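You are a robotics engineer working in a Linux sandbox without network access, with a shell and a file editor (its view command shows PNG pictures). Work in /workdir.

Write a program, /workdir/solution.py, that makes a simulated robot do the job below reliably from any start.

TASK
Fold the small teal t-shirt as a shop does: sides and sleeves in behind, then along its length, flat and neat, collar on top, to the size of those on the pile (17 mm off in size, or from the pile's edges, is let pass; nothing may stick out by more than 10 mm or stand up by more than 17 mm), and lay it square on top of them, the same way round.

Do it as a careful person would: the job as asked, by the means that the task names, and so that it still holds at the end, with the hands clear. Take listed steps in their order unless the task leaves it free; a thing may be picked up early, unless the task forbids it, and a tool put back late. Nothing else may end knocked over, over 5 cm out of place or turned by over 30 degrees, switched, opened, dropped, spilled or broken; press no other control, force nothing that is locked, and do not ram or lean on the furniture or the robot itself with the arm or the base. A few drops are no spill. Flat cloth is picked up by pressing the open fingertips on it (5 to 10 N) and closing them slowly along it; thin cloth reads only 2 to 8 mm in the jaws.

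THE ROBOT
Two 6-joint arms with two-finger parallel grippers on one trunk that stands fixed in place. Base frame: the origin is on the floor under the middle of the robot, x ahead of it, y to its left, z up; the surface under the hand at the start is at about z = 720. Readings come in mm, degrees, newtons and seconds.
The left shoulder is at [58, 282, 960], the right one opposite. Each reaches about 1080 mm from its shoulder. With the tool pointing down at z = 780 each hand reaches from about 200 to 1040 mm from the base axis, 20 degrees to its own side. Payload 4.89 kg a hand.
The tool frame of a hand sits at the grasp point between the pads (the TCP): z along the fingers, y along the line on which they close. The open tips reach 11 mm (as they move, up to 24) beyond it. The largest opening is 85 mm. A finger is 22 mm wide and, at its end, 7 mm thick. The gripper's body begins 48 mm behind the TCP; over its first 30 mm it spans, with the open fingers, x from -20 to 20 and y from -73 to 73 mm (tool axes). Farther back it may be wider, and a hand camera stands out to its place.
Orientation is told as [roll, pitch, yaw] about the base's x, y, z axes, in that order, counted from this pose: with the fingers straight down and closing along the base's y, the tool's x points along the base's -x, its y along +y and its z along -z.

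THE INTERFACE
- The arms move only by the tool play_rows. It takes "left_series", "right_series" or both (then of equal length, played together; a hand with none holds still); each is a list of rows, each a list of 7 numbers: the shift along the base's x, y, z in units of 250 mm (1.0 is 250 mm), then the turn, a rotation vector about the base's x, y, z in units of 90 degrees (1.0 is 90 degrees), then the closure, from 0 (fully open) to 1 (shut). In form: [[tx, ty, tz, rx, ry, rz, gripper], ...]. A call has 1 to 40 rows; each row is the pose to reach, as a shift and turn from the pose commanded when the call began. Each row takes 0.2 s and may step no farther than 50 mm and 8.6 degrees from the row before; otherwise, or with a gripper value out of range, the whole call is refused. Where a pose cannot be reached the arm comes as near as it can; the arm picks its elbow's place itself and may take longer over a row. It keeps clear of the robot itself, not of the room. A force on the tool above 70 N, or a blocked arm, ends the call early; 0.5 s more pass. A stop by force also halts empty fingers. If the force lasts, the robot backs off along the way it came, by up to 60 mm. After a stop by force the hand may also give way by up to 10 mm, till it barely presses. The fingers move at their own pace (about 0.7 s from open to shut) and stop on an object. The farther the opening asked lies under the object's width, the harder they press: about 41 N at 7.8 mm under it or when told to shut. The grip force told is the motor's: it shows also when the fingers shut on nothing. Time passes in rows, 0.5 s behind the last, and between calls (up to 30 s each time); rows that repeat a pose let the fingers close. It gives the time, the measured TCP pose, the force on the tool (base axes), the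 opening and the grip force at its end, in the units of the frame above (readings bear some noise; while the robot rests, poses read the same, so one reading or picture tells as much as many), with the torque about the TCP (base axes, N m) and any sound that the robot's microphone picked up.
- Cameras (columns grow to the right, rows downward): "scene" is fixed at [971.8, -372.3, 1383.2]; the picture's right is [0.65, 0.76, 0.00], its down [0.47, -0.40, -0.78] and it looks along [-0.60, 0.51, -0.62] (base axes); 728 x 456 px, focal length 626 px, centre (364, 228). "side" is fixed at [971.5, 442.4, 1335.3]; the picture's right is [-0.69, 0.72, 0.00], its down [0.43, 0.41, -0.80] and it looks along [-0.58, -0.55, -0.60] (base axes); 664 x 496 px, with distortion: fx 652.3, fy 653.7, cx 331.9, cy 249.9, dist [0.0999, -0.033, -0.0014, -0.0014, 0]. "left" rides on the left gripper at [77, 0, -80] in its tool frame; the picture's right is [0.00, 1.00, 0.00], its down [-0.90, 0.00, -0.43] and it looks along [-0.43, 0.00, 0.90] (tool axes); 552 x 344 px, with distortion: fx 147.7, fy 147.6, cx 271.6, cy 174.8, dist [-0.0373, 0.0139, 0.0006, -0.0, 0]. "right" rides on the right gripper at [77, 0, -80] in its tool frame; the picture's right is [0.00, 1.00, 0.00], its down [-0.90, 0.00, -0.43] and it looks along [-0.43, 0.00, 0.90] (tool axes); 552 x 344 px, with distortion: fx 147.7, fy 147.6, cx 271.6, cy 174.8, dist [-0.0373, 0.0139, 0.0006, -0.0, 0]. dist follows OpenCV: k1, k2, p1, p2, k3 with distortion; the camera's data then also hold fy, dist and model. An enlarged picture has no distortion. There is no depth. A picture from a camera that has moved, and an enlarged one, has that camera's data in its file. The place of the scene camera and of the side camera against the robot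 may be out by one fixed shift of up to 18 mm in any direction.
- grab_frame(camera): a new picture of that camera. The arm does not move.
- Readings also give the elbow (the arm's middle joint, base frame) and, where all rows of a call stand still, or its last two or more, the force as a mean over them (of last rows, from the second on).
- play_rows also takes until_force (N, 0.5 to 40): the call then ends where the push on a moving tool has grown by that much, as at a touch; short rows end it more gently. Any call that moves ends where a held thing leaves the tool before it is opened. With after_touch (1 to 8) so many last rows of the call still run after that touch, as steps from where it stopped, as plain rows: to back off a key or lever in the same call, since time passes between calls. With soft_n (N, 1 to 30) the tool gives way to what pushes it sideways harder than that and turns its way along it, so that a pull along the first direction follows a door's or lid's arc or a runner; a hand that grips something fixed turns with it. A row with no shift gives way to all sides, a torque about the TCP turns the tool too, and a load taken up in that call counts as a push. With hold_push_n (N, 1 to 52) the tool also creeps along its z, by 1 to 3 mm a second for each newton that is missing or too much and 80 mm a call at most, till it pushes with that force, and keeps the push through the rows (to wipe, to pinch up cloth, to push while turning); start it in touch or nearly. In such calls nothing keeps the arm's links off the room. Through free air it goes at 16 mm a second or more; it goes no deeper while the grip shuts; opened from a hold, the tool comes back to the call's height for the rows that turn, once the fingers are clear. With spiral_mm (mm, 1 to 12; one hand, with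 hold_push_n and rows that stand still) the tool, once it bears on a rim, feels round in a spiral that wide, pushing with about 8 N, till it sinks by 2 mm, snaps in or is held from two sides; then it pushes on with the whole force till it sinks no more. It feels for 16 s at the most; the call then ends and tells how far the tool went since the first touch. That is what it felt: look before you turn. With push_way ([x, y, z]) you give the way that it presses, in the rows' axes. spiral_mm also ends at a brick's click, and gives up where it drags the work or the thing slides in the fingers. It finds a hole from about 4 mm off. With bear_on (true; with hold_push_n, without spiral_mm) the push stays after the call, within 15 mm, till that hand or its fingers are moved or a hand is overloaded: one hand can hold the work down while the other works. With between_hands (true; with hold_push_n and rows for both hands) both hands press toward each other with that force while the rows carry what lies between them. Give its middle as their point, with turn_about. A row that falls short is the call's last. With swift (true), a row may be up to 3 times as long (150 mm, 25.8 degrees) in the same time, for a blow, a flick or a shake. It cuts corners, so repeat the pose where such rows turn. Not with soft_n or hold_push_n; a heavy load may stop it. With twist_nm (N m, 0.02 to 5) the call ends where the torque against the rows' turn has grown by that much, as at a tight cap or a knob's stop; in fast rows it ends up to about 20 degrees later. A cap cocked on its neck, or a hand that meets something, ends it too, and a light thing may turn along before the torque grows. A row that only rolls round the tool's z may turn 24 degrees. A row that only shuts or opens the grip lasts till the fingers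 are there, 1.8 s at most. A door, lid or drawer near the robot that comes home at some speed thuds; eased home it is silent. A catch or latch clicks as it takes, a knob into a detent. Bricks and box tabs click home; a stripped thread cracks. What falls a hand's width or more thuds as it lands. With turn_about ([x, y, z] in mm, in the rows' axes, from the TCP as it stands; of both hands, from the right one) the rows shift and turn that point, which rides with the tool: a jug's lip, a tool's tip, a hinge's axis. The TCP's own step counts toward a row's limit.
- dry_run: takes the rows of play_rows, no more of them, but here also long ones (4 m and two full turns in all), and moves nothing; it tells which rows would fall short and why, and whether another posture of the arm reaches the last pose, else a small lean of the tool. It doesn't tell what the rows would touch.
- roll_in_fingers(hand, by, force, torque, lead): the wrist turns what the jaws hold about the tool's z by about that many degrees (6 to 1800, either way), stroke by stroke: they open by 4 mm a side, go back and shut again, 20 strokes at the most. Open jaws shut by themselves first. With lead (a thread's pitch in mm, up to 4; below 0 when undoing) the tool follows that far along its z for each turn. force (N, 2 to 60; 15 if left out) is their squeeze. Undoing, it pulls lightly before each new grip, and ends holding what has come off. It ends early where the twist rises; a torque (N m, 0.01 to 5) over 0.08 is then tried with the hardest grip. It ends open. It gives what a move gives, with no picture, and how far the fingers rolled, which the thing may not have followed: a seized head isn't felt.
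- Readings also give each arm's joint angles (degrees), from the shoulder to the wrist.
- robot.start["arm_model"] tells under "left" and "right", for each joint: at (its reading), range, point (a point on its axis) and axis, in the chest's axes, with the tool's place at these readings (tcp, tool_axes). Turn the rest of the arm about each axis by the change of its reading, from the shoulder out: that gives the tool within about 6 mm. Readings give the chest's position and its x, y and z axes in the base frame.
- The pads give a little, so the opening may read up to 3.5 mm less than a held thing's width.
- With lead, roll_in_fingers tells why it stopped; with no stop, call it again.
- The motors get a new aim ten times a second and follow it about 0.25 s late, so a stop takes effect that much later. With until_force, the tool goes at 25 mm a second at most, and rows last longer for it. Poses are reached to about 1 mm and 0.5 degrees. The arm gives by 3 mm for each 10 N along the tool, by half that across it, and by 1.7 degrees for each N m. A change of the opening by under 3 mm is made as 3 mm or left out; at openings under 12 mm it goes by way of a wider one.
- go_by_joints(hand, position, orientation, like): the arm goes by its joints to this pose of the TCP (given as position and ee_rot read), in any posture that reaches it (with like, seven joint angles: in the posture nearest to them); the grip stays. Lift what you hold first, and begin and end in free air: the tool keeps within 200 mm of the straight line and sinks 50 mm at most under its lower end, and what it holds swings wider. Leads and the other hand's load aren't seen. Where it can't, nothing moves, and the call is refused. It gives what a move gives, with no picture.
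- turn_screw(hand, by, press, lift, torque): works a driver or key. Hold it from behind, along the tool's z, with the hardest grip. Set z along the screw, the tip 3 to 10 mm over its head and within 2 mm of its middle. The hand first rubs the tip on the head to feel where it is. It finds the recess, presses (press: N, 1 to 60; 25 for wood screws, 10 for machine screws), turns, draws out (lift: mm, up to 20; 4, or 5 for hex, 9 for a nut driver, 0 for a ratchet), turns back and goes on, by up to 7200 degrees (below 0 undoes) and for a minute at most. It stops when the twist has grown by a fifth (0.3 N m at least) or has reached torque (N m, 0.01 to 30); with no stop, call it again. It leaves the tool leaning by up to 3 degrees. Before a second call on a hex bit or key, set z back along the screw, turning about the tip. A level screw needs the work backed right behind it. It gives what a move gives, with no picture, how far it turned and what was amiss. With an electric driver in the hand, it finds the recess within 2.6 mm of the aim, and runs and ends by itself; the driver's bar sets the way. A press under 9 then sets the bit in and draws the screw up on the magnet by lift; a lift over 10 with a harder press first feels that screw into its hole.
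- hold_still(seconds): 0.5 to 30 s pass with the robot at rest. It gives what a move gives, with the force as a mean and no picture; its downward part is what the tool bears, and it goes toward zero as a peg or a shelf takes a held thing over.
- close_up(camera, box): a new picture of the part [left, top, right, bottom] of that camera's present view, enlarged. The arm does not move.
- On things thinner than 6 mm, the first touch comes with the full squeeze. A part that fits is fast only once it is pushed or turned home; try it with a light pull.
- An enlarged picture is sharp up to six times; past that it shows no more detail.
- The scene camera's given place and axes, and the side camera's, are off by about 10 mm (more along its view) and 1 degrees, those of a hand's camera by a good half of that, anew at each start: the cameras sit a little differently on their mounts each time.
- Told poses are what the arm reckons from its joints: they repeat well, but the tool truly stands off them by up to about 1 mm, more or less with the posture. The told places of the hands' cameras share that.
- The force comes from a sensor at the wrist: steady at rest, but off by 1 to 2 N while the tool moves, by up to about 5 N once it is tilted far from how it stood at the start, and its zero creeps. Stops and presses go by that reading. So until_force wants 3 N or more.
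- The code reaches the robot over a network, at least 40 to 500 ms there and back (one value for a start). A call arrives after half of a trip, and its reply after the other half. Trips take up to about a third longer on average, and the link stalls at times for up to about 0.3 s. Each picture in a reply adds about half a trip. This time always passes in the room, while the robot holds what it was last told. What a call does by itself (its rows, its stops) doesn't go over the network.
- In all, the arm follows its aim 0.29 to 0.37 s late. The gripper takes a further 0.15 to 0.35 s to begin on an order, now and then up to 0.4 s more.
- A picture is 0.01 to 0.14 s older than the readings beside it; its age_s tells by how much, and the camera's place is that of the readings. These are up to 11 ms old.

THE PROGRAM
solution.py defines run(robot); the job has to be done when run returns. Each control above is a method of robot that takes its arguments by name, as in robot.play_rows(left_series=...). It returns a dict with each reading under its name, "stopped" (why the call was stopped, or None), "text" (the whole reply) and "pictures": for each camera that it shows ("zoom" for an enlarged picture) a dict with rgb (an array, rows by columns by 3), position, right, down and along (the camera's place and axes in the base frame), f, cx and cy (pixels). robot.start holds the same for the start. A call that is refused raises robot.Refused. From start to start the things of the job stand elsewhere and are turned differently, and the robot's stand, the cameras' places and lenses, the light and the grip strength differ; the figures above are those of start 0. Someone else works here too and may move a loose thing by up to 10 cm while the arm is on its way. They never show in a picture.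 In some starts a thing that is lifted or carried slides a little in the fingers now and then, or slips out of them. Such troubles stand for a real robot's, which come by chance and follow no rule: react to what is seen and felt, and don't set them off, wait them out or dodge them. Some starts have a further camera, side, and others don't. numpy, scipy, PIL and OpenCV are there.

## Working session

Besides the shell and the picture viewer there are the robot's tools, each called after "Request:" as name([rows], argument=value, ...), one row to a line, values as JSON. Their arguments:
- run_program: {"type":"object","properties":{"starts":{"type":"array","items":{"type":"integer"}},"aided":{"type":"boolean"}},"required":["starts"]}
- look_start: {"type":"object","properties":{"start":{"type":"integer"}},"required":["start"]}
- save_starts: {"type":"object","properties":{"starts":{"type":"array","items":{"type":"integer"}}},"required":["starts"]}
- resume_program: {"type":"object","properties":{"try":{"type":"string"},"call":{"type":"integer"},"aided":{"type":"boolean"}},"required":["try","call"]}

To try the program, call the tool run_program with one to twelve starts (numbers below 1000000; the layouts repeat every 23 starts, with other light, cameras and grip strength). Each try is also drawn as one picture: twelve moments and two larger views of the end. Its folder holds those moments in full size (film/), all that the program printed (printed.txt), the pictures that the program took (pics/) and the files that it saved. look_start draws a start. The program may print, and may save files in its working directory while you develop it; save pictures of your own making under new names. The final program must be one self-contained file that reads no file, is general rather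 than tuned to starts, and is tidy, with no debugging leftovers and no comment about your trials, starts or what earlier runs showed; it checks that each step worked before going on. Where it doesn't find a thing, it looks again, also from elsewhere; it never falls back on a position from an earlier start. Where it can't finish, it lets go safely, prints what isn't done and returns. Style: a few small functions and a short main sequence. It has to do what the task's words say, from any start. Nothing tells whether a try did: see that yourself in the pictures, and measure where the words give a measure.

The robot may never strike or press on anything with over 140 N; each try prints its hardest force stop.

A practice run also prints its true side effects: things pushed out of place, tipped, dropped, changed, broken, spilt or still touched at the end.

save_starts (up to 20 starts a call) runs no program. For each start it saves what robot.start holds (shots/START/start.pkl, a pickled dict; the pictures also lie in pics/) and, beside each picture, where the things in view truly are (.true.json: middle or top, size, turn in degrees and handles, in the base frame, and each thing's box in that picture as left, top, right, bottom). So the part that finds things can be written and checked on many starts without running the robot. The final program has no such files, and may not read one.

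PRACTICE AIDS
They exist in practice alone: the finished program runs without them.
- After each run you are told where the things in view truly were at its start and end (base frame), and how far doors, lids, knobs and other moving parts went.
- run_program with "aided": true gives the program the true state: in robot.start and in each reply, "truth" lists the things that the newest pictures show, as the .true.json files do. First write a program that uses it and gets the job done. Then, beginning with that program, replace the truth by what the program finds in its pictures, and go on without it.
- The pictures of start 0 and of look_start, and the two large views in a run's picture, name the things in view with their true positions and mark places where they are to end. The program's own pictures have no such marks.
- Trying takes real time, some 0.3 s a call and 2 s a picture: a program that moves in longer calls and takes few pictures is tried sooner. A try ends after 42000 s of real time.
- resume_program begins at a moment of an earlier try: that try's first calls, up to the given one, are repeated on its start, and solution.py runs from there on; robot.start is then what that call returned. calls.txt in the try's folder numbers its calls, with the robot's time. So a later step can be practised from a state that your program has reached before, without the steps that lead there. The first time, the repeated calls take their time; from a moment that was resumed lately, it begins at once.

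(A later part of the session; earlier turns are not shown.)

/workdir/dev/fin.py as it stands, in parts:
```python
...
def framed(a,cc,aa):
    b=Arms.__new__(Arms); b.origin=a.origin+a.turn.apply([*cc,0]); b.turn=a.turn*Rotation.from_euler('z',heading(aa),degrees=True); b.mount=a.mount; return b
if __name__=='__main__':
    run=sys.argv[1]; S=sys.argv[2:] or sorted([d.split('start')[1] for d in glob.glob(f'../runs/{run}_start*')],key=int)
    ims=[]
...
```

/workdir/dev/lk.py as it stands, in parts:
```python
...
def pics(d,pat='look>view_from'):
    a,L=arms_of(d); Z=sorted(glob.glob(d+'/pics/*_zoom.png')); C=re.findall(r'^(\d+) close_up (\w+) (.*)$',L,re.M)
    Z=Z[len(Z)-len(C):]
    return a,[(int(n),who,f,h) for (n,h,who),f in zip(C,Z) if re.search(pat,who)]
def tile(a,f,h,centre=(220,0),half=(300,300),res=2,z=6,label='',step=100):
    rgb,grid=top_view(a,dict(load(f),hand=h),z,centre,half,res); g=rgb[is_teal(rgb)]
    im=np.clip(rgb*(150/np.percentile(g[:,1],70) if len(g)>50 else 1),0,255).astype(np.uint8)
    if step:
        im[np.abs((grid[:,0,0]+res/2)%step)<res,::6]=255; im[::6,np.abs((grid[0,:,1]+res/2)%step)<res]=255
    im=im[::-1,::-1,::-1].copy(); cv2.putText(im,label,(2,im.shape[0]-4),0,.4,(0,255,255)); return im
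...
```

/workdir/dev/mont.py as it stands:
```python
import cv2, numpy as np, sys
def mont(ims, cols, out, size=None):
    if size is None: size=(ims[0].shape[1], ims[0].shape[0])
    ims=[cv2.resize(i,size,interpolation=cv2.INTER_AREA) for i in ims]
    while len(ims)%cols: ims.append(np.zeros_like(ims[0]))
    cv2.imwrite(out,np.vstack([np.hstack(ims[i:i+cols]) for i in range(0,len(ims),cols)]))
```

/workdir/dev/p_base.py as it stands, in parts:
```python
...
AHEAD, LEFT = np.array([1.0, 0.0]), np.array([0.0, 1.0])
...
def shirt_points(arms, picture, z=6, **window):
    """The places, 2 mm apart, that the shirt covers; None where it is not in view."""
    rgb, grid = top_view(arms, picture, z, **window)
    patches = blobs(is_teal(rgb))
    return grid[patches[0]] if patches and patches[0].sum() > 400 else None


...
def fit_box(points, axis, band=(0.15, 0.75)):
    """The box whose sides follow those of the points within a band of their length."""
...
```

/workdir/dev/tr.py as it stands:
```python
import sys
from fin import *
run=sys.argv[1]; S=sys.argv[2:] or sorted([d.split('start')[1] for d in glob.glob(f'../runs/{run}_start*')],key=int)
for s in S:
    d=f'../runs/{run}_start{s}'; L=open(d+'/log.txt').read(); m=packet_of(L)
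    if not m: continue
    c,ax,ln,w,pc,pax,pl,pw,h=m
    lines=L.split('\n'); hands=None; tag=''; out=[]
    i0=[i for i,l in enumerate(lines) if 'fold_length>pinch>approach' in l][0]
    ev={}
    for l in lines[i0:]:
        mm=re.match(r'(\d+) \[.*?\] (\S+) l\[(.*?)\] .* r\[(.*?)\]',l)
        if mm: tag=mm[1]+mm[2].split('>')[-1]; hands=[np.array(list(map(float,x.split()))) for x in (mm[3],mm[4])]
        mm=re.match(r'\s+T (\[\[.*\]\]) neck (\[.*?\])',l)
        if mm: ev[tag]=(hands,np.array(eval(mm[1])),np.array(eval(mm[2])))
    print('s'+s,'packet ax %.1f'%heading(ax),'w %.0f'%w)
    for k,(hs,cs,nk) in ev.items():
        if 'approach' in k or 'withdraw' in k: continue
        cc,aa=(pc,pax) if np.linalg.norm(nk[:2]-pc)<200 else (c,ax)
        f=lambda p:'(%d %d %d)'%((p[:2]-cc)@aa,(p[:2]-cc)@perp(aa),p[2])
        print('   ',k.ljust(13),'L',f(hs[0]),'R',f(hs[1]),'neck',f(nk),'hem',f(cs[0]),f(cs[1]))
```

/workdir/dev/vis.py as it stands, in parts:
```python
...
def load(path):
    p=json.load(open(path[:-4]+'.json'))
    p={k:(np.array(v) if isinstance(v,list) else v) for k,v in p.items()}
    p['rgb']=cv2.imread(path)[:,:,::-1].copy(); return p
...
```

View /workdir/dev/v2.png

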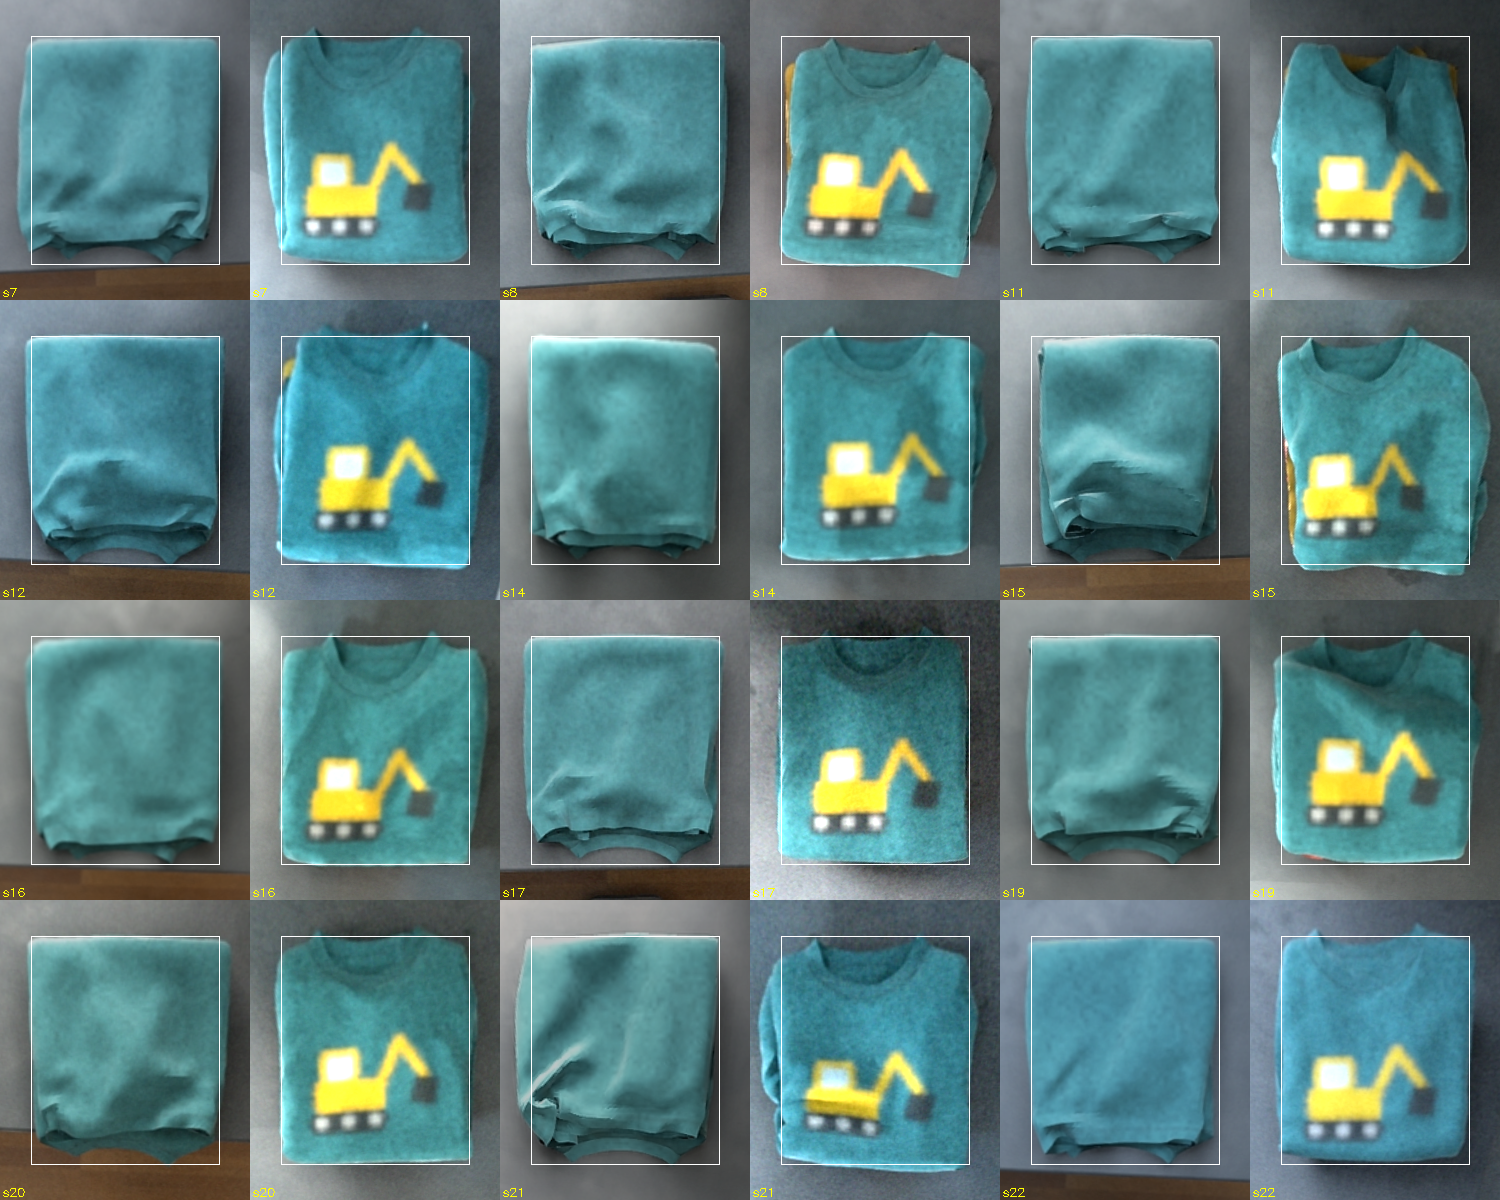

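```bash
cd /workdir/dev; python3 tr.py 018 | grep -v -e 'pat  ' -e 'let_go' | cut -c1-120; cat hm.py
```

```text
s7 packet ax -2.2 w 176
    100pinch      L (325 83 2) R (322 -54 2) neck (-96 4 2) hem (312 44 15) (303 -1 15)
    101pinch      L (313 71 16) R (309 -43 16) neck (-96 4 2) hem (316 44 17) (311 -2 16)
    102turn_over  L (-76 57 26) R (-74 -58 26) neck (-96 4 2) hem (-90 39 12) (-83 -35 7)
    111pinch      L (96 66 3) R (97 -66 2) neck (-96 4 2) hem (-93 44 5) (-80 -36 7)
    112pinch      L (96 65 16) R (96 -66 16) neck (-84 7 2) hem (-77 49 5) (-67 -37 6)
    113stack      L (30 65 322) R (29 -66 323) neck (37 9 124) hem (9 92 134) (8 -53 150)
    114stack      L (-83 65 84) R (-85 -65 83) neck (109 8 64) hem (102 93 66) (80 -61 74)
s8 packet ax -3.9 w 183
    100pinch      L (311 93 1) R (320 -56 2) neck (-95 -3 2) hem (315 28 16) (306 -6 18)
    101pinch      L (299 81 16) R (308 -45 16) neck (-95 -3 2) hem (316 29 24) (307 -7 23)
    102turn_over  L (-62 63 27) R (-70 -62 26) neck (-95 -3 2) hem (-99 54 12) (-87 -54 6)
    111pinch      L (86 66 2) R (95 -66 2) neck (-95 -2 2) hem (-98 56 12) (-87 -55 6)
    112pinch      L (86 66 16) R (95 -65 16) neck (-83 0 2) hem (-85 60 11) (-74 -57 6)
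    113stack      L (28 66 319) R (29 -67 330) neck (33 -3 134) hem (12 68 140) (6 -70 157)
    114stack      L (-79 66 84) R (-88 -65 85) neck (100 -10 64) hem (89 39 71) (6 -108 11)
s11 packet ax 2.2 w 178
    100pinch      L (324 71 1) R (315 -81 2) neck (-95 7 2) hem (327 26 11) (306 -20 16)
    101pinch      L (313 60 16) R (303 -71 16) neck (-95 7 2) hem (329 27 15) (310 -24 16)
    102turn_over  L (-79 66 27) R (-70 -65 27) neck (-95 7 2) hem (-103 48 16) (-86 -30 10)
    111pinch      L (93 75 2) R (96 -65 2) neck (-95 8 2) hem (-101 53 6) (-85 -29 7)
    112pinch      L (93 75 16) R (96 -65 16) neck (-83 4 2) hem (-88 51 6) (-71 -33 7)
    113stack      L (29 75 323) R (28 -65 326) neck (34 8 125) hem (11 60 132) (2 -39 158)
    114stack      L (-50 75 307) R (-50 -65 311) neck (-43 27 126) hem (-40 44 126) (-62 -30 141)
    115stack      L (-83 76 85) R (-86 -66 84) neck (79 24 65) hem (54 57 71) (33 -32 70)
s12 packet ax 3.1 w 186
    100pinch      L (317 81 2) R (315 -70 2) neck (-99 2 2) hem (320 37 14) (301 -3 15)
    101pinch      L (307 69 15) R (305 -59 16) neck (-99 2 2) hem (320 39 21) (305 -4 17)
    102turn_over  L (-71 65 26) R (-69 -64 27) neck (-99 2 2) hem (-88 37 14) (-68 -31 9)
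    111pinch      L (96 66 2) R (98 -66 2) neck (-99 3 2) hem (-85 42 6) (-66 -31 11)
    112pinch      L (95 66 16) R (97 -66 16) neck (-88 3 2) hem (-72 45 7) (-55 -34 10)
    113stack      L (29 66 317) R (29 -65 320) neck (32 3 113) hem (9 54 144) (6 -51 153)
    114stack      L (-85 66 78) R (-87 -65 79) neck (115 -2 64) hem (69 54 68) (56 -82 70)
s14 packet ax -0.9 w 182
    100pinch      L (313 63 1) R (327 -64 2) neck (-95 -3 2) hem (305 9 13) (321 -15 18)
    101pinch      L (302 52 15) R (316 -52 16) neck (-95 -3 2) hem (307 10 16) (319 -21 19)
    102turn_over  L (-71 53 26) R (-86 -51 26) neck (-95 -2 2) hem (-85 31 6) (-89 -37 5)
    111pinch      L (94 65 2) R (94 -65 2) neck (-94 -1 2) hem (-84 33 6) (-88 -36 6)
    112pinch      L (94 65 16) R (93 -65 16) neck (-84 -3 2) hem (-71 34 7) (-74 -38 7)
    113stack      L (28 65 323) R (28 -65 322) neck (32 -5 124) hem (4 59 150) (0 -62 141)
    114stack      L (-83 65 82) R (-82 -65 82) neck (109 -6 64) hem (75 44 67) (85 -93 66)
s15 packet ax -2.3 w 168
    100pinch      L (312 68 3) R (321 -48 4) neck (-98 -2 2) hem (299 40 3) (298 -11 21)
    101pinch      L (301 57 16) R (310 -37 17) neck (-98 -3 2) hem (301 40 5) (300 -9 23)
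    102turn_over  L (-63 47 26) R (-72 -46 26) neck (-98 -3 2) hem (-64 24 19) (-75 -53 9)
    111pinch      L (88 67 2) R (100 -66 3) neck (-97 -2 2) hem (-66 24 23) (-72 -53 12)
    112pinch      L (88 67 16) R (99 -67 16) neck (-86 3 2) hem (-55 27 22) (-61 -49 13)
    113stack      L (29 68 320) R (29 -65 331) neck (51 10 123) hem (8 31 163) (21 -53 160)
    114stack      L (-79 68 85) R (-89 -64 86) neck (105 12 64) hem (36 23 65) (-1 -95 16)
s16 packet ax 1.4 w 188
    112pinch      L (320 70 1) R (324 -64 2) neck (-102 -5 2) hem (314 7 7) (309 -15 12)
    113pinch      L (308 58 16) R (311 -53 16) neck (-101 -5 3) hem (316 9 8) (312 -18 18)
    114turn_over  L (-75 56 26) R (-77 -55 26) neck (-102 -5 2) hem (-83 12 9) (-91 -50 10)
    123pinch      L (92 66 2) R (96 -64 2) neck (-101 -4 2) hem (-84 15 6) (-91 -50 10)
    124pinch      L (91 65 16) R (96 -64 16) neck (-87 -1 2) hem (-71 19 6) (-76 -48 9)
    125stack      L (28 65 321) R (29 -65 326) neck (30 -6 123) hem (7 36 147) (4 -65 149)
    126stack      L (-83 66 83) R (-86 -64 84) neck (107 -10 64) hem (79 31 66) (76 -74 70)
s17 packet ax -1.0 w 184
    100pinch      L (322 77 2) R (315 -81 1) neck (-98 -3 2) hem (314 33 13) (314 -22 16)
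    101pinch      L (312 65 17) R (304 -70 16) neck (-98 -3 2) hem (321 31 15) (317 -26 18)
    102turn_over  L (-72 67 27) R (-66 -68 27) neck (-99 -4 2) hem (-91 41 15) (-86 -30 9)
    111pinch      L (99 66 2) R (98 -66 3) neck (-98 -3 2) hem (-91 43 7) (-83 -29 5)
    112pinch      L (99 65 17) R (98 -65 16) neck (-85 -6 2) hem (-75 45 7) (-69 -33 6)
    113stack      L (30 66 326) R (29 -65 324) neck (36 -4 121) hem (15 51 149) (16 -41 152)
    114stack      L (-45 66 107) R (-46 -66 106) neck (126 -1 35) hem (96 41 67) (77 -48 67)
    115stack      L (-85 65 85) R (-85 -66 85) neck (114 -3 64) hem (80 42 69) (72 -47 69)
s19 packet ax 1.2 w 184
    103pinch      L (320 82 2) R (323 -65 2) neck (-100 -1 2) hem (294 48 5) (312 -13 13)
    104pinch      L (308 69 16) R (312 -54 16) neck (-100 -1 2) hem (299 48 8) (314 -15 14)
    105turn_over  L (-72 61 26) R (-76 -62 27) neck (-101 -1 2) hem (-65 37 24) (-89 -40 7)
    114pinch      L (96 80 2) R (101 -65 2) neck (-100 0 2) hem (-67 44 23) (-88 -39 7)
    115pinch      L (96 80 15) R (100 -65 16) neck (-88 1 2) hem (-54 47 23) (-76 -41 7)
    116stack      L (29 80 319) R (28 -66 324) neck (38 -5 114) hem (-4 45 156) (6 -42 148)
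    117stack      L (-41 78 304) R (-39 -66 310) neck (-12 14 117) hem (-41 51 149) (-43 -47 129)
    118stack      L (-83 80 83) R (-88 -65 82) neck (99 2 68) hem (50 51 66) (29 -57 64)
s20 packet ax 2.7 w 188
    99pinch       L (314 88 1) R (318 -58 3) neck (-100 1 -9) hem (313 26 16) (300 -10 18)
    100pinch      L (302 75 16) R (306 -46 16) neck (-100 1 -8) hem (314 26 16) (300 -15 20)
    101turn_over  L (-65 63 26) R (-68 -60 26) neck (-100 1 -8) hem (-82 23 13) (-74 -67 13)
    110pinch      L (95 67 2) R (94 -64 3) neck (-100 2 -8) hem (-79 25 13) (-74 -68 14)
    111pinch      L (95 67 15) R (94 -65 16) neck (-92 5 2) hem (-67 29 11) (-65 -66 14)
    112stack      L (28 67 325) R (28 -64 324) neck (38 2 119) hem (8 47 152) (16 -75 154)
    113stack      L (-88 67 85) R (-84 -65 86) neck (113 4 64) hem (70 55 68) (67 -69 72)
s21 packet ax 0.0 w 182
    100pinch      L (315 72 1) R (318 -64 2) neck (-99 2 2) hem (316 49 6) (313 -13 14)
    101pinch      L (303 60 15) R (307 -52 16) neck (-99 2 2) hem (314 47 17) (316 -15 14)
    102turn_over  L (-70 56 26) R (-74 -56 27) neck (-99 3 2) hem (-77 44 31) (-80 -25 6)
    111pinch      L (81 66 3) R (98 -66 3) neck (-99 3 2) hem (-94 62 7) (-76 -28 6)
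    112pinch      L (80 66 16) R (99 -66 16) neck (-89 0 2) hem (-84 62 7) (-63 -35 6)
    113stack      L (30 66 311) R (29 -66 329) neck (28 0 125) hem (-1 77 144) (4 -50 156)
    114stack      L (-78 66 79) R (-96 -66 80) neck (101 5 64) hem (84 89 65) (53 -63 77)
s22 packet ax 2.7 w 180
    100pinch      L (324 75 1) R (323 -66 3) neck (-97 2 2) hem (318 20 15) (313 -7 11)
    101pinch      L (312 64 15) R (311 -54 15) neck (-97 2 2) hem (320 21 16) (318 -10 12)
    102turn_over  L (-83 59 26) R (-82 -59 26) neck (-98 2 2) hem (-97 27 8) (-89 -16 9)
    111pinch      L (94 66 2) R (99 -65 3) neck (-97 2 2) hem (-95 29 5) (-85 -15 3)
    112pinch      L (93 66 16) R (98 -65 15) neck (-83 5 2) hem (-81 32 5) (-69 -16 4)
    113stack      L (28 66 317) R (29 -65 322) neck (36 6 121) hem (5 57 131) (7 -34 142)
    114stack      L (-81 66 80) R (-86 -65 79) neck (106 6 64) hem (94 49 70) (89 -50 76)
import sys
from fin import *
def heightmap(b,ps,h,half=(140,125),res=1.0):
    zs=np.arange(-30,52,1.5); C=[]
    for z in zs:
        V=[]
        for p in ps:
            rgb,_=top_view(b,p,h+z,(0,0),half,res); g=np.log(rgb.sum(2)+20); g=cv2.GaussianBlur(g,(0,0),.9)-cv2.GaussianBlur(g,(0,0),5); V.append(g/np.sqrt(cv2.GaussianBlur(g*g,(0,0),5)+1e-5))
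        C.append(cv2.GaussianBlur(sum(V[i]*V[j] for i,j in combinations(range(len(V)),2)),(0,0),5))
    C=np.array(C); H=zs[C.argmax(0)].astype(np.float32); return cv2.medianBlur(H,5),C.max(0)/3
if __name__=='__main__':
    run=sys.argv[1]; ims=[]
    for s in sys.argv[2:]:
        d=f'../runs/{run}_start{s}'; a,P=pics(d,'_stereo'); L=open(d+'/log.txt').read(); c,ax,ln,w,pc,pax,pl,pw,h=packet_of(L); b=framed(a,pc,pax)
        for k in range(0,len(P),3):
            ps=[dict(load(p[2]),hand=p[3]) for p in P[k:k+3]]; H,Q=heightmap(b,ps,h)
            rgb,_=top_view(b,ps[1],h+20,(0,0),(140,125),1.0); m=blobs(is_teal(rgb)|((rgb[...,0]>1.4*rgb[...,2])&(cv2.erode(cv2.morphologyEx(is_teal(rgb).astype(np.uint8),cv2.MORPH_CLOSE,np.ones((81,81))),np.ones((9,9)))>0)))[0]
            im=cv2.applyColorMap(np.clip(H*255/42,0,255).astype(np.uint8),cv2.COLORMAP_TURBO); im[~m]=0; im[Q<.15]//=3
            v=H[(cv2.erode(m.astype(np.uint8),np.ones((13,13)))>0)&(Q>.15)]; print(s,k,'pct 10 50 90 99',np.percentile(v,(10,50,90,99)).round(),'q',np.median(Q[m]).round(2))
            ims.append(im[::-1,::-1].copy())
        im=tile(b,P[-2][2],P[-2][3],(0,0),(140,125),1.0,h+20,f's{s}',0); cv2.rectangle(im,(125-94,140-114),(125+94,140+114),(255,255,255),1); ims.append(im)
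    mont(ims,6,'v.png',(250,280))
```

```bash
cd /workdir/dev; python3 hm.py 018 7 8 11 12 14 15 16 17 19 20 21 22; cp v.png v2.png; ls ../runs/018_start16/pics | tail -12; ls ../runs/018_start16/film
```

```text
7 0 pct 10 50 90 99 [14. 22. 32. 38.] q 0.67
8 0 pct 10 50 90 99 [10. 24. 28. 39.] q 0.73
11 0 pct 10 50 90 99 [20. 32. 46. 51.] q 0.69
12 0 pct 10 50 90 99 [14. 27. 33. 38.] q 0.65
14 0 pct 10 50 90 99 [15. 27. 34. 44.] q 0.66
15 0 pct 10 50 90 99 [ 9. 24. 33. 40.] q 0.61
16 0 pct 10 50 90 99 [10. 20. 27. 36.] q 0.69
17 0 pct 10 50 90 99 [10. 18. 24. 39.] q 0.5
19 0 pct 10 50 90 99 [15. 32. 42. 51.] q 0.62
20 0 pct 10 50 90 99 [12. 21. 32. 36.] q 0.63
21 0 pct 10 50 90 99 [16. 26. 34. 44.] q 0.58
22 0 pct 10 50 90 99 [21. 27. 33. 48.] q 0.64
164_zoom.json
164_zoom.png
166_zoom.json
166_zoom.png
168_zoom.json
168_zoom.png
170_zoom.json
170_zoom.png
171_zoom.json
171_zoom.png
173_zoom.json
173_zoom.png
00_0s.png
01_22s.png
02_42s.png
03_59s.png
04_78s.png
05_101s.png
06_116s.png
07_143s.png
08_175s.png
09_208s.png
10_254s.png
11_299s.png
```

View /workdir/dev/v2.png

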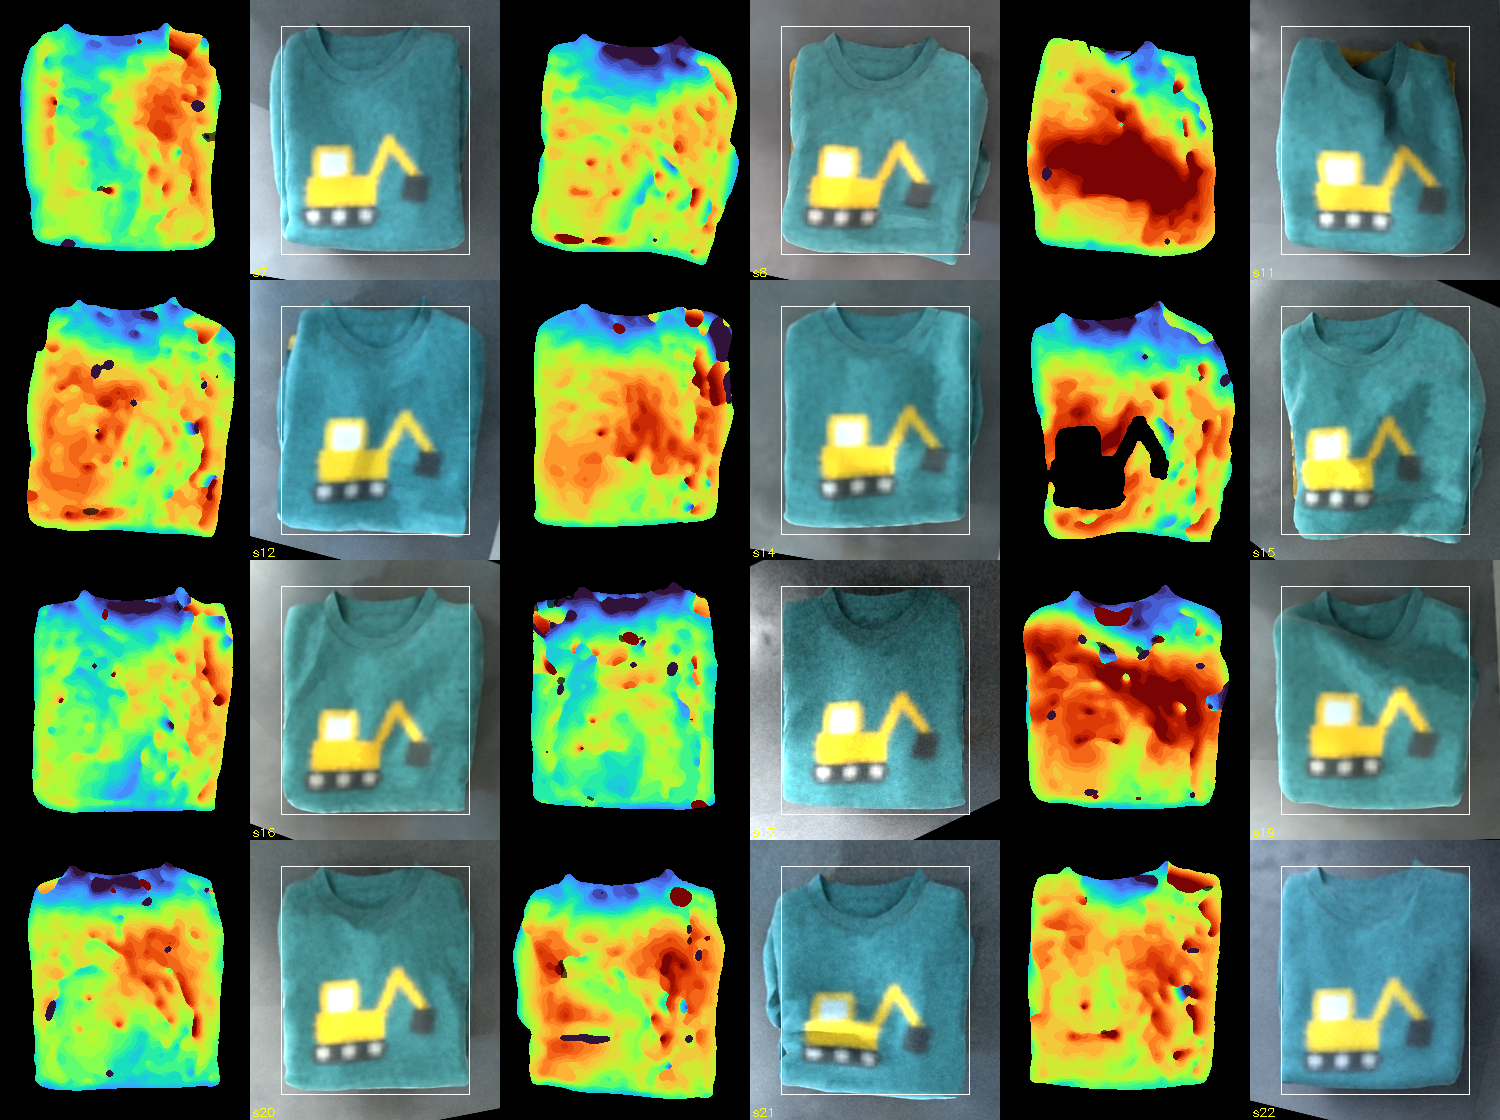

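```bash
cd /workdir/dev; cat > sv.py <<'P'
import sys
from fin import *
run=sys.argv[1]; pat=sys.argv[2]; ims=[]
S=sys.argv[3:] or sorted([d.split('start')[1] for d in glob.glob(f'../runs/{run}_start*')],key=int)
for s in S:
    a,P=pics(f'../runs/{run}_start{s}',pat)
    for p in P:
        im=cv2.imread(p[2]); im=cv2.resize(im,(375,300),interpolation=cv2.INTER_AREA); cv2.putText(im,f's{s} {p[3]} {p[0]}',(2,294),0,.45,(0,255,255)); ims.append(im)
mont(ims,5,'v.png',(375,300))
P
python3 sv.py 018 'pat>_zoom'
```

```text
(no output)
```

View /workdir/dev/v.png

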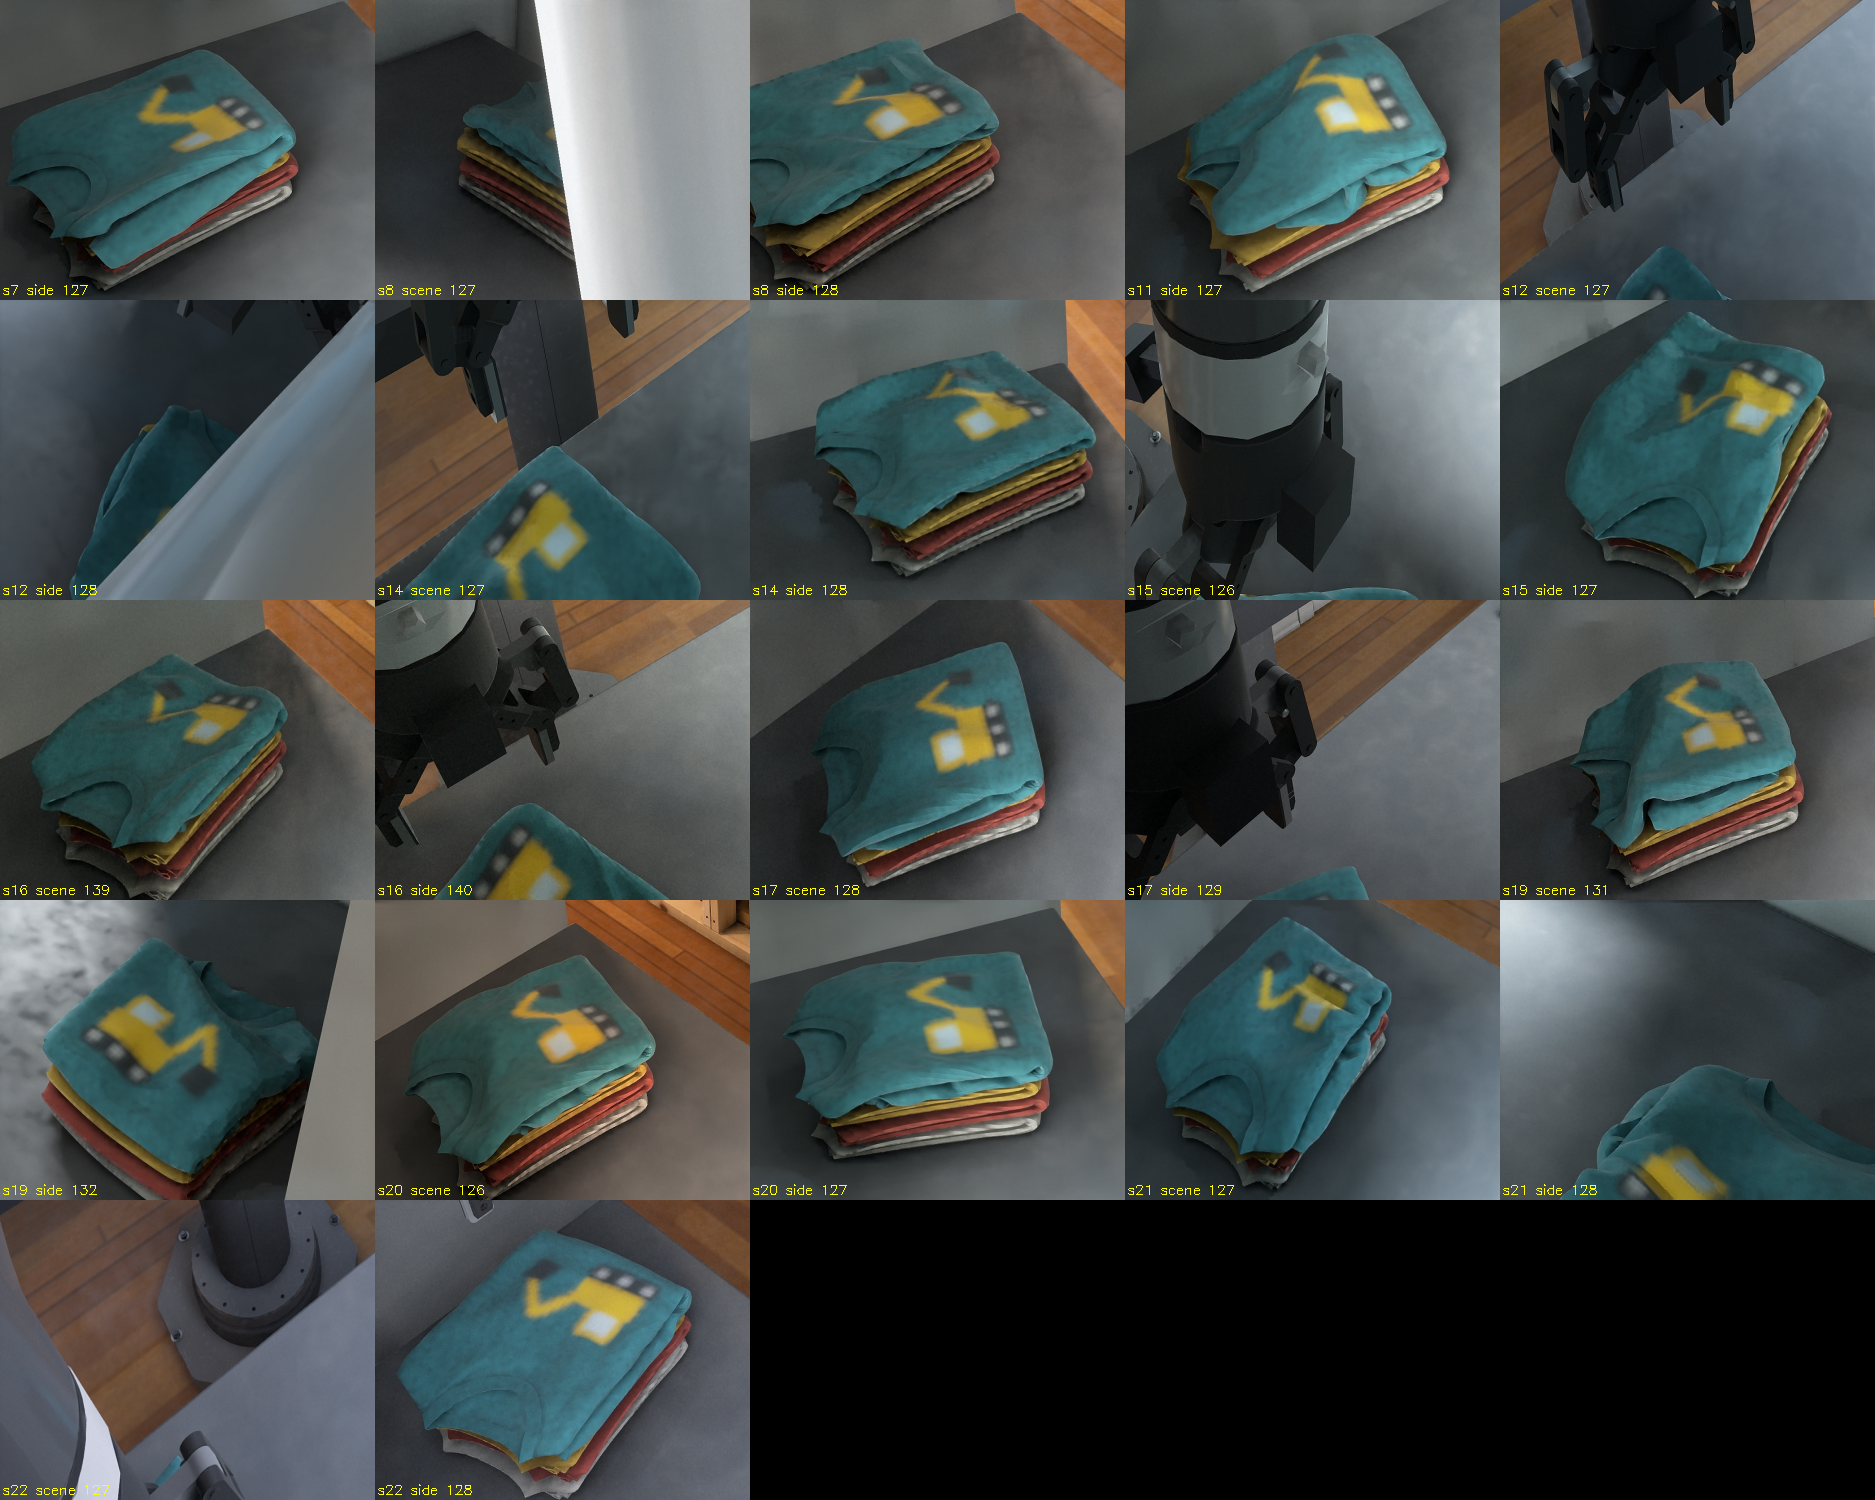

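```bash
cd /workdir/dev; sed -n '/^def fold_length/,/^# ---/p' p_act_016.py; grep -h KEY ../runs/016_start*/log.txt | cut -c1-200; python3 lk.py 018 3,5,7 2 6 7 8 12 14 15 16 20 21
```

```text
def fold_length(arms, points):
    """Turns the hem over onto the collar end, by its corners."""
    strip = fit_box(points, -AHEAD)
    sideways = {hand: -perp(strip.axis) * SIDE[hand] for hand in HANDS}
    corners = {hand: extreme(points, way - strip.axis) for hand, way in sideways.items()}
    pinch(arms, {hand: Grip(corners[hand], unit(way - strip.axis), -45 * SIDE[hand]) for hand, way in sideways.items()},
          CORNER._replace(**TUNE['corner']), slack=TUNE['slack'])
    apart = np.linalg.norm(arms.at['left'][:2] - arms.at['right'][:2])
    collar = strip.centre + strip.axis * (strip.length / 2 - TUNE['short'])
    onward = {hand: unit(way + strip.axis) for hand, way in sideways.items()}
    turn_over(arms, {hand: pose(collar + way * apart / 2, TUNE['length_z'], arms.at[hand][3] - 70 * SIDE[hand], onward[hand] * -TUNE['length_lean'])
                     for hand, way in sideways.items()}, TUNE['length_arc'])
    let_go(arms, onward)
    return strip.centre + strip.axis * strip.length / 4, -strip.axis


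# ---------------------------------------------------------------- stacking
KEY (531, 178, 1077, 704, -372, 1050) {'hem': {}, 'edge': {}, 'sleeve': {}, 'corner': {}, 'crease': {'depth': 22, 'gap': 34}, 'lay_gap': 32, 'station': 80, 'edge_slack': 8, 'edge_roll': -6, 'edge_lean
KEY (695, 357, 991, 543, -138, 1069) {'hem': {}, 'edge': {}, 'sleeve': {}, 'corner': {}, 'crease': {}, 'lay_gap': 32, 'station': 80, 'edge_slack': 8, 'edge_roll': -6, 'edge_lean': 25, 'edge_arc': 50, 
KEY (520, 321, 1038, 532, -177, 1078) {'hem': {}, 'edge': {}, 'sleeve': {}, 'corner': {}, 'crease': {}, 'lay_gap': 32, 'station': 80, 'edge_slack': 8, 'edge_roll': -6, 'edge_lean': 25, 'edge_arc': 50,
KEY (632, 406, 1006, 533, -173, 1078) {'hem': {}, 'edge': {}, 'sleeve': {}, 'corner': {}, 'crease': {}, 'lay_gap': 32, 'station': 115, 'edge_slack': 8, 'edge_roll': -6, 'edge_lean': 25, 'edge_arc': 50
KEY (553, 91, 1034, 573, -330, 1035) {'hem': {}, 'edge': {}, 'sleeve': {}, 'corner': {}, 'crease': {}, 'lay_gap': 32, 'station': 80, 'edge_slack': 8, 'edge_roll': -6, 'edge_lean': 25, 'edge_arc': 50, 
KEY (683, 258, 982, 677, -358, 977) {'hem': {}, 'edge': {}, 'sleeve': {}, 'corner': {}, 'crease': {}, 'lay_gap': 32, 'station': 80, 'edge_slack': 8, 'edge_roll': -6, 'edge_lean': 25, 'edge_arc': 50, '
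KEY (675, 405, 1039, 629, -182, 1072) {'hem': {}, 'edge': {}, 'sleeve': {}, 'corner': {}, 'crease': {}, 'lay_gap': 32, 'station': 80, 'edge_slack': 8, 'edge_roll': -6, 'edge_lean': 25, 'edge_arc': 50,
KEY (511, 230, 1061, 673, -190, 1009) {'hem': {}, 'edge': {}, 'sleeve': {}, 'corner': {}, 'crease': {}, 'lay_gap': 32, 'station': 50, 'edge_slack': 8, 'edge_roll': -6, 'edge_lean': 25, 'edge_arc': 50,
KEY (529, 183, 1030, 594, -245, 1028) {'hem': {}, 'edge': {}, 'sleeve': {}, 'corner': {}, 'crease': {'depth': 36, 'gap': 48}, 'lay_gap': 32, 'station': 80, 'edge_slack': 8, 'edge_roll': -6, 'edge_lean
KEY (580, 212, 1037, 511, -232, 1016) {'hem': {}, 'edge': {}, 'sleeve': {}, 'corner': {}, 'crease': {'force': 5}, 'lay_gap': 32, 'station': 80, 'edge_slack': 8, 'edge_roll': -6, 'edge_lean': 25, 'edge
KEY (664, 356, 1075, 612, -272, 1004) {'hem': {}, 'edge': {}, 'sleeve': {}, 'corner': {}, 'crease': {}, 'lay_gap': 32, 'station': 80, 'edge_slack': 8, 'edge_roll': -6, 'edge_lean': 25, 'edge_arc': 50,
KEY (536, 326, 985, 555, -80, 1052) {'hem': {}, 'edge': {}, 'sleeve': {}, 'corner': {}, 'crease': {'depth': 36, 'gap': 48}, 'lay_gap': 32, 'station': 80, 'edge_slack': 8, 'edge_roll': -6, 'edge_lean':
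```

View /workdir/dev/v.png

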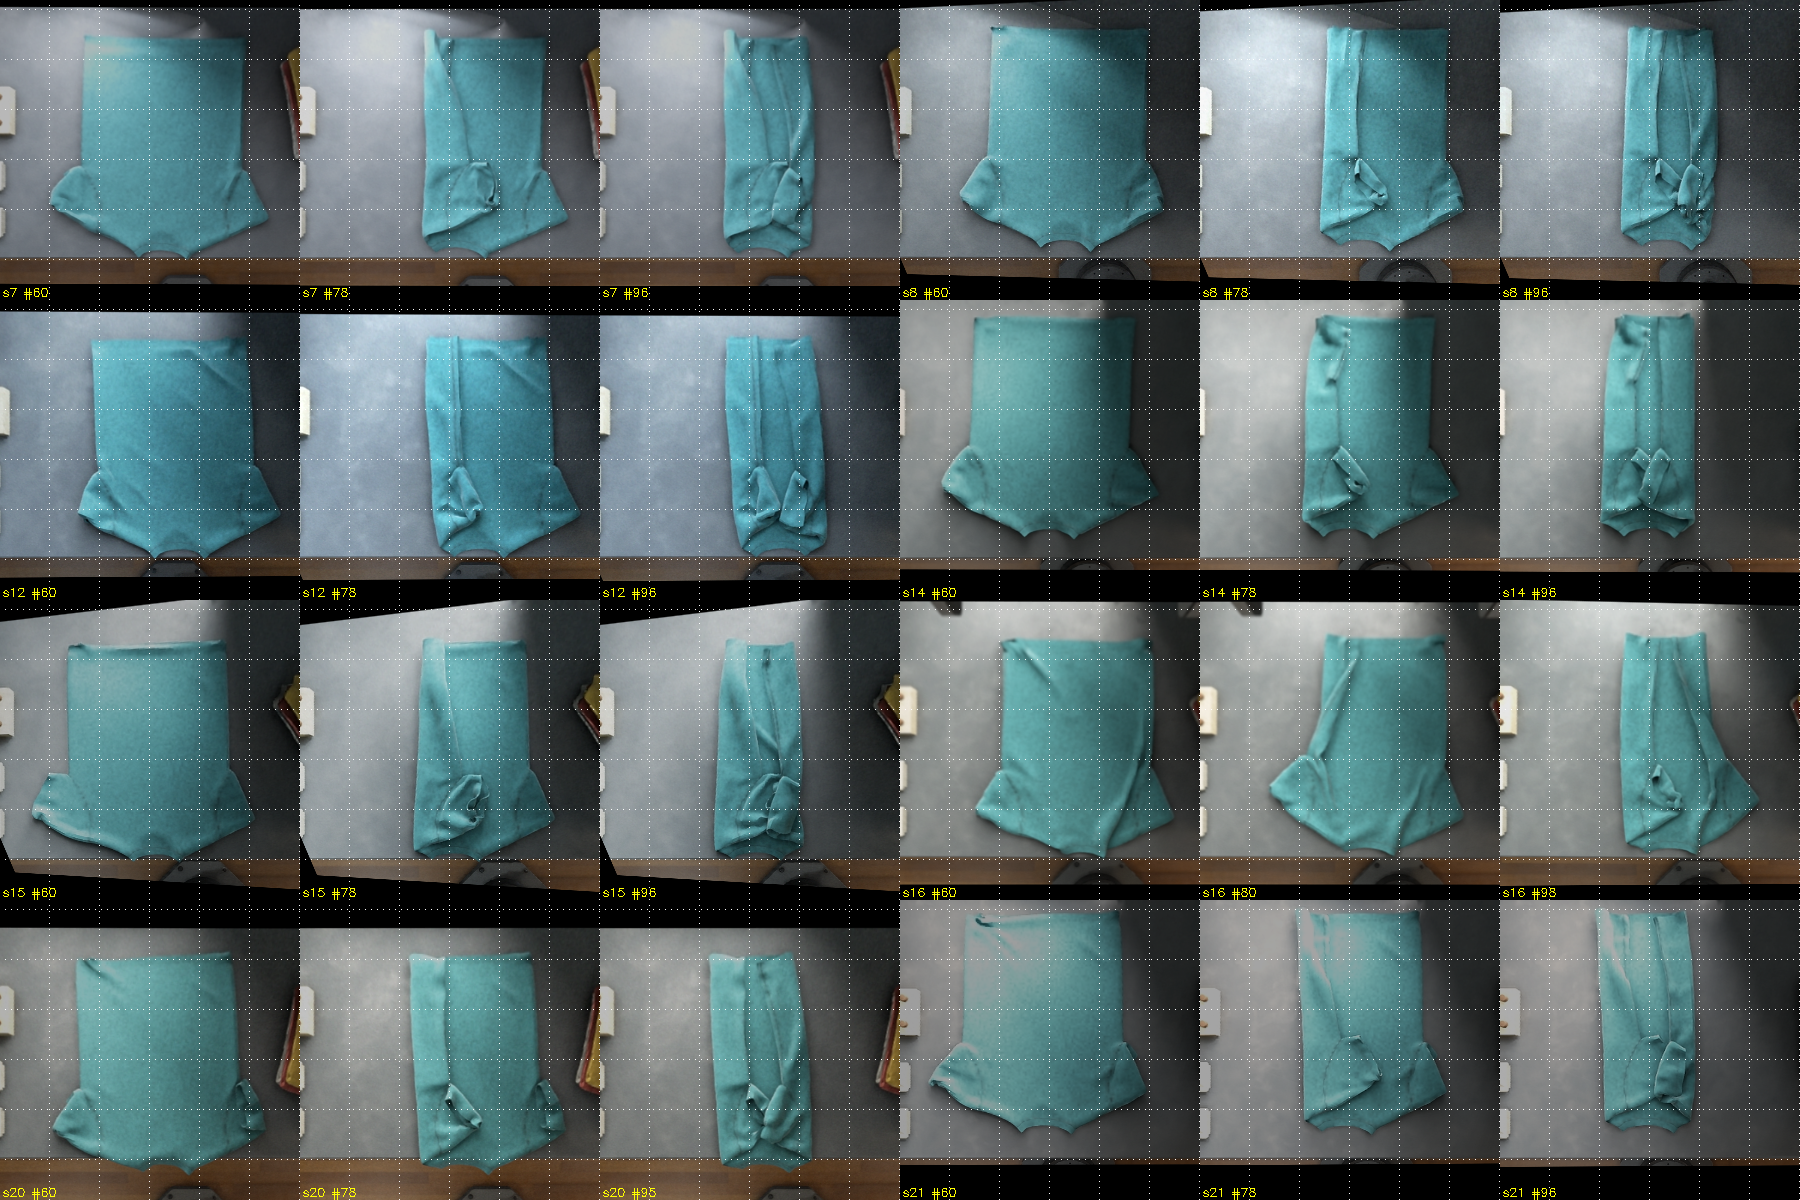

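```bash
cd /workdir/dev; cat > strips.py <<'P'
import sys
from fin import *
exec(open('p_act.py').read())
run=sys.argv[1]; S=sys.argv[2:] or sorted([d.split('start')[1] for d in glob.glob(f'../runs/{run}_start*')],key=int); ims=[]
for s in S:
    d=f'../runs/{run}_start{s}'; a,P=pics(d); L=open(d+'/log.txt').read()
    fs=[p for p in P if p[1].startswith('fold_sides>look')]
    if len(fs)<2: continue
    p=fs[-1]; box=fit_box(shirt_points(a,dict(load(p[2]),hand=p[3]),10),-AHEAD,(0.5,0.87))
    im=tile(framed(a,box.centre,-box.axis),p[2],p[3],(0,0),(240,120),0.8,10,f's{s}',0); ims.append(im)
mont(ims,6,'v.png',(300,600))
P
python3 strips.py 018
```

```text
(no output)
```

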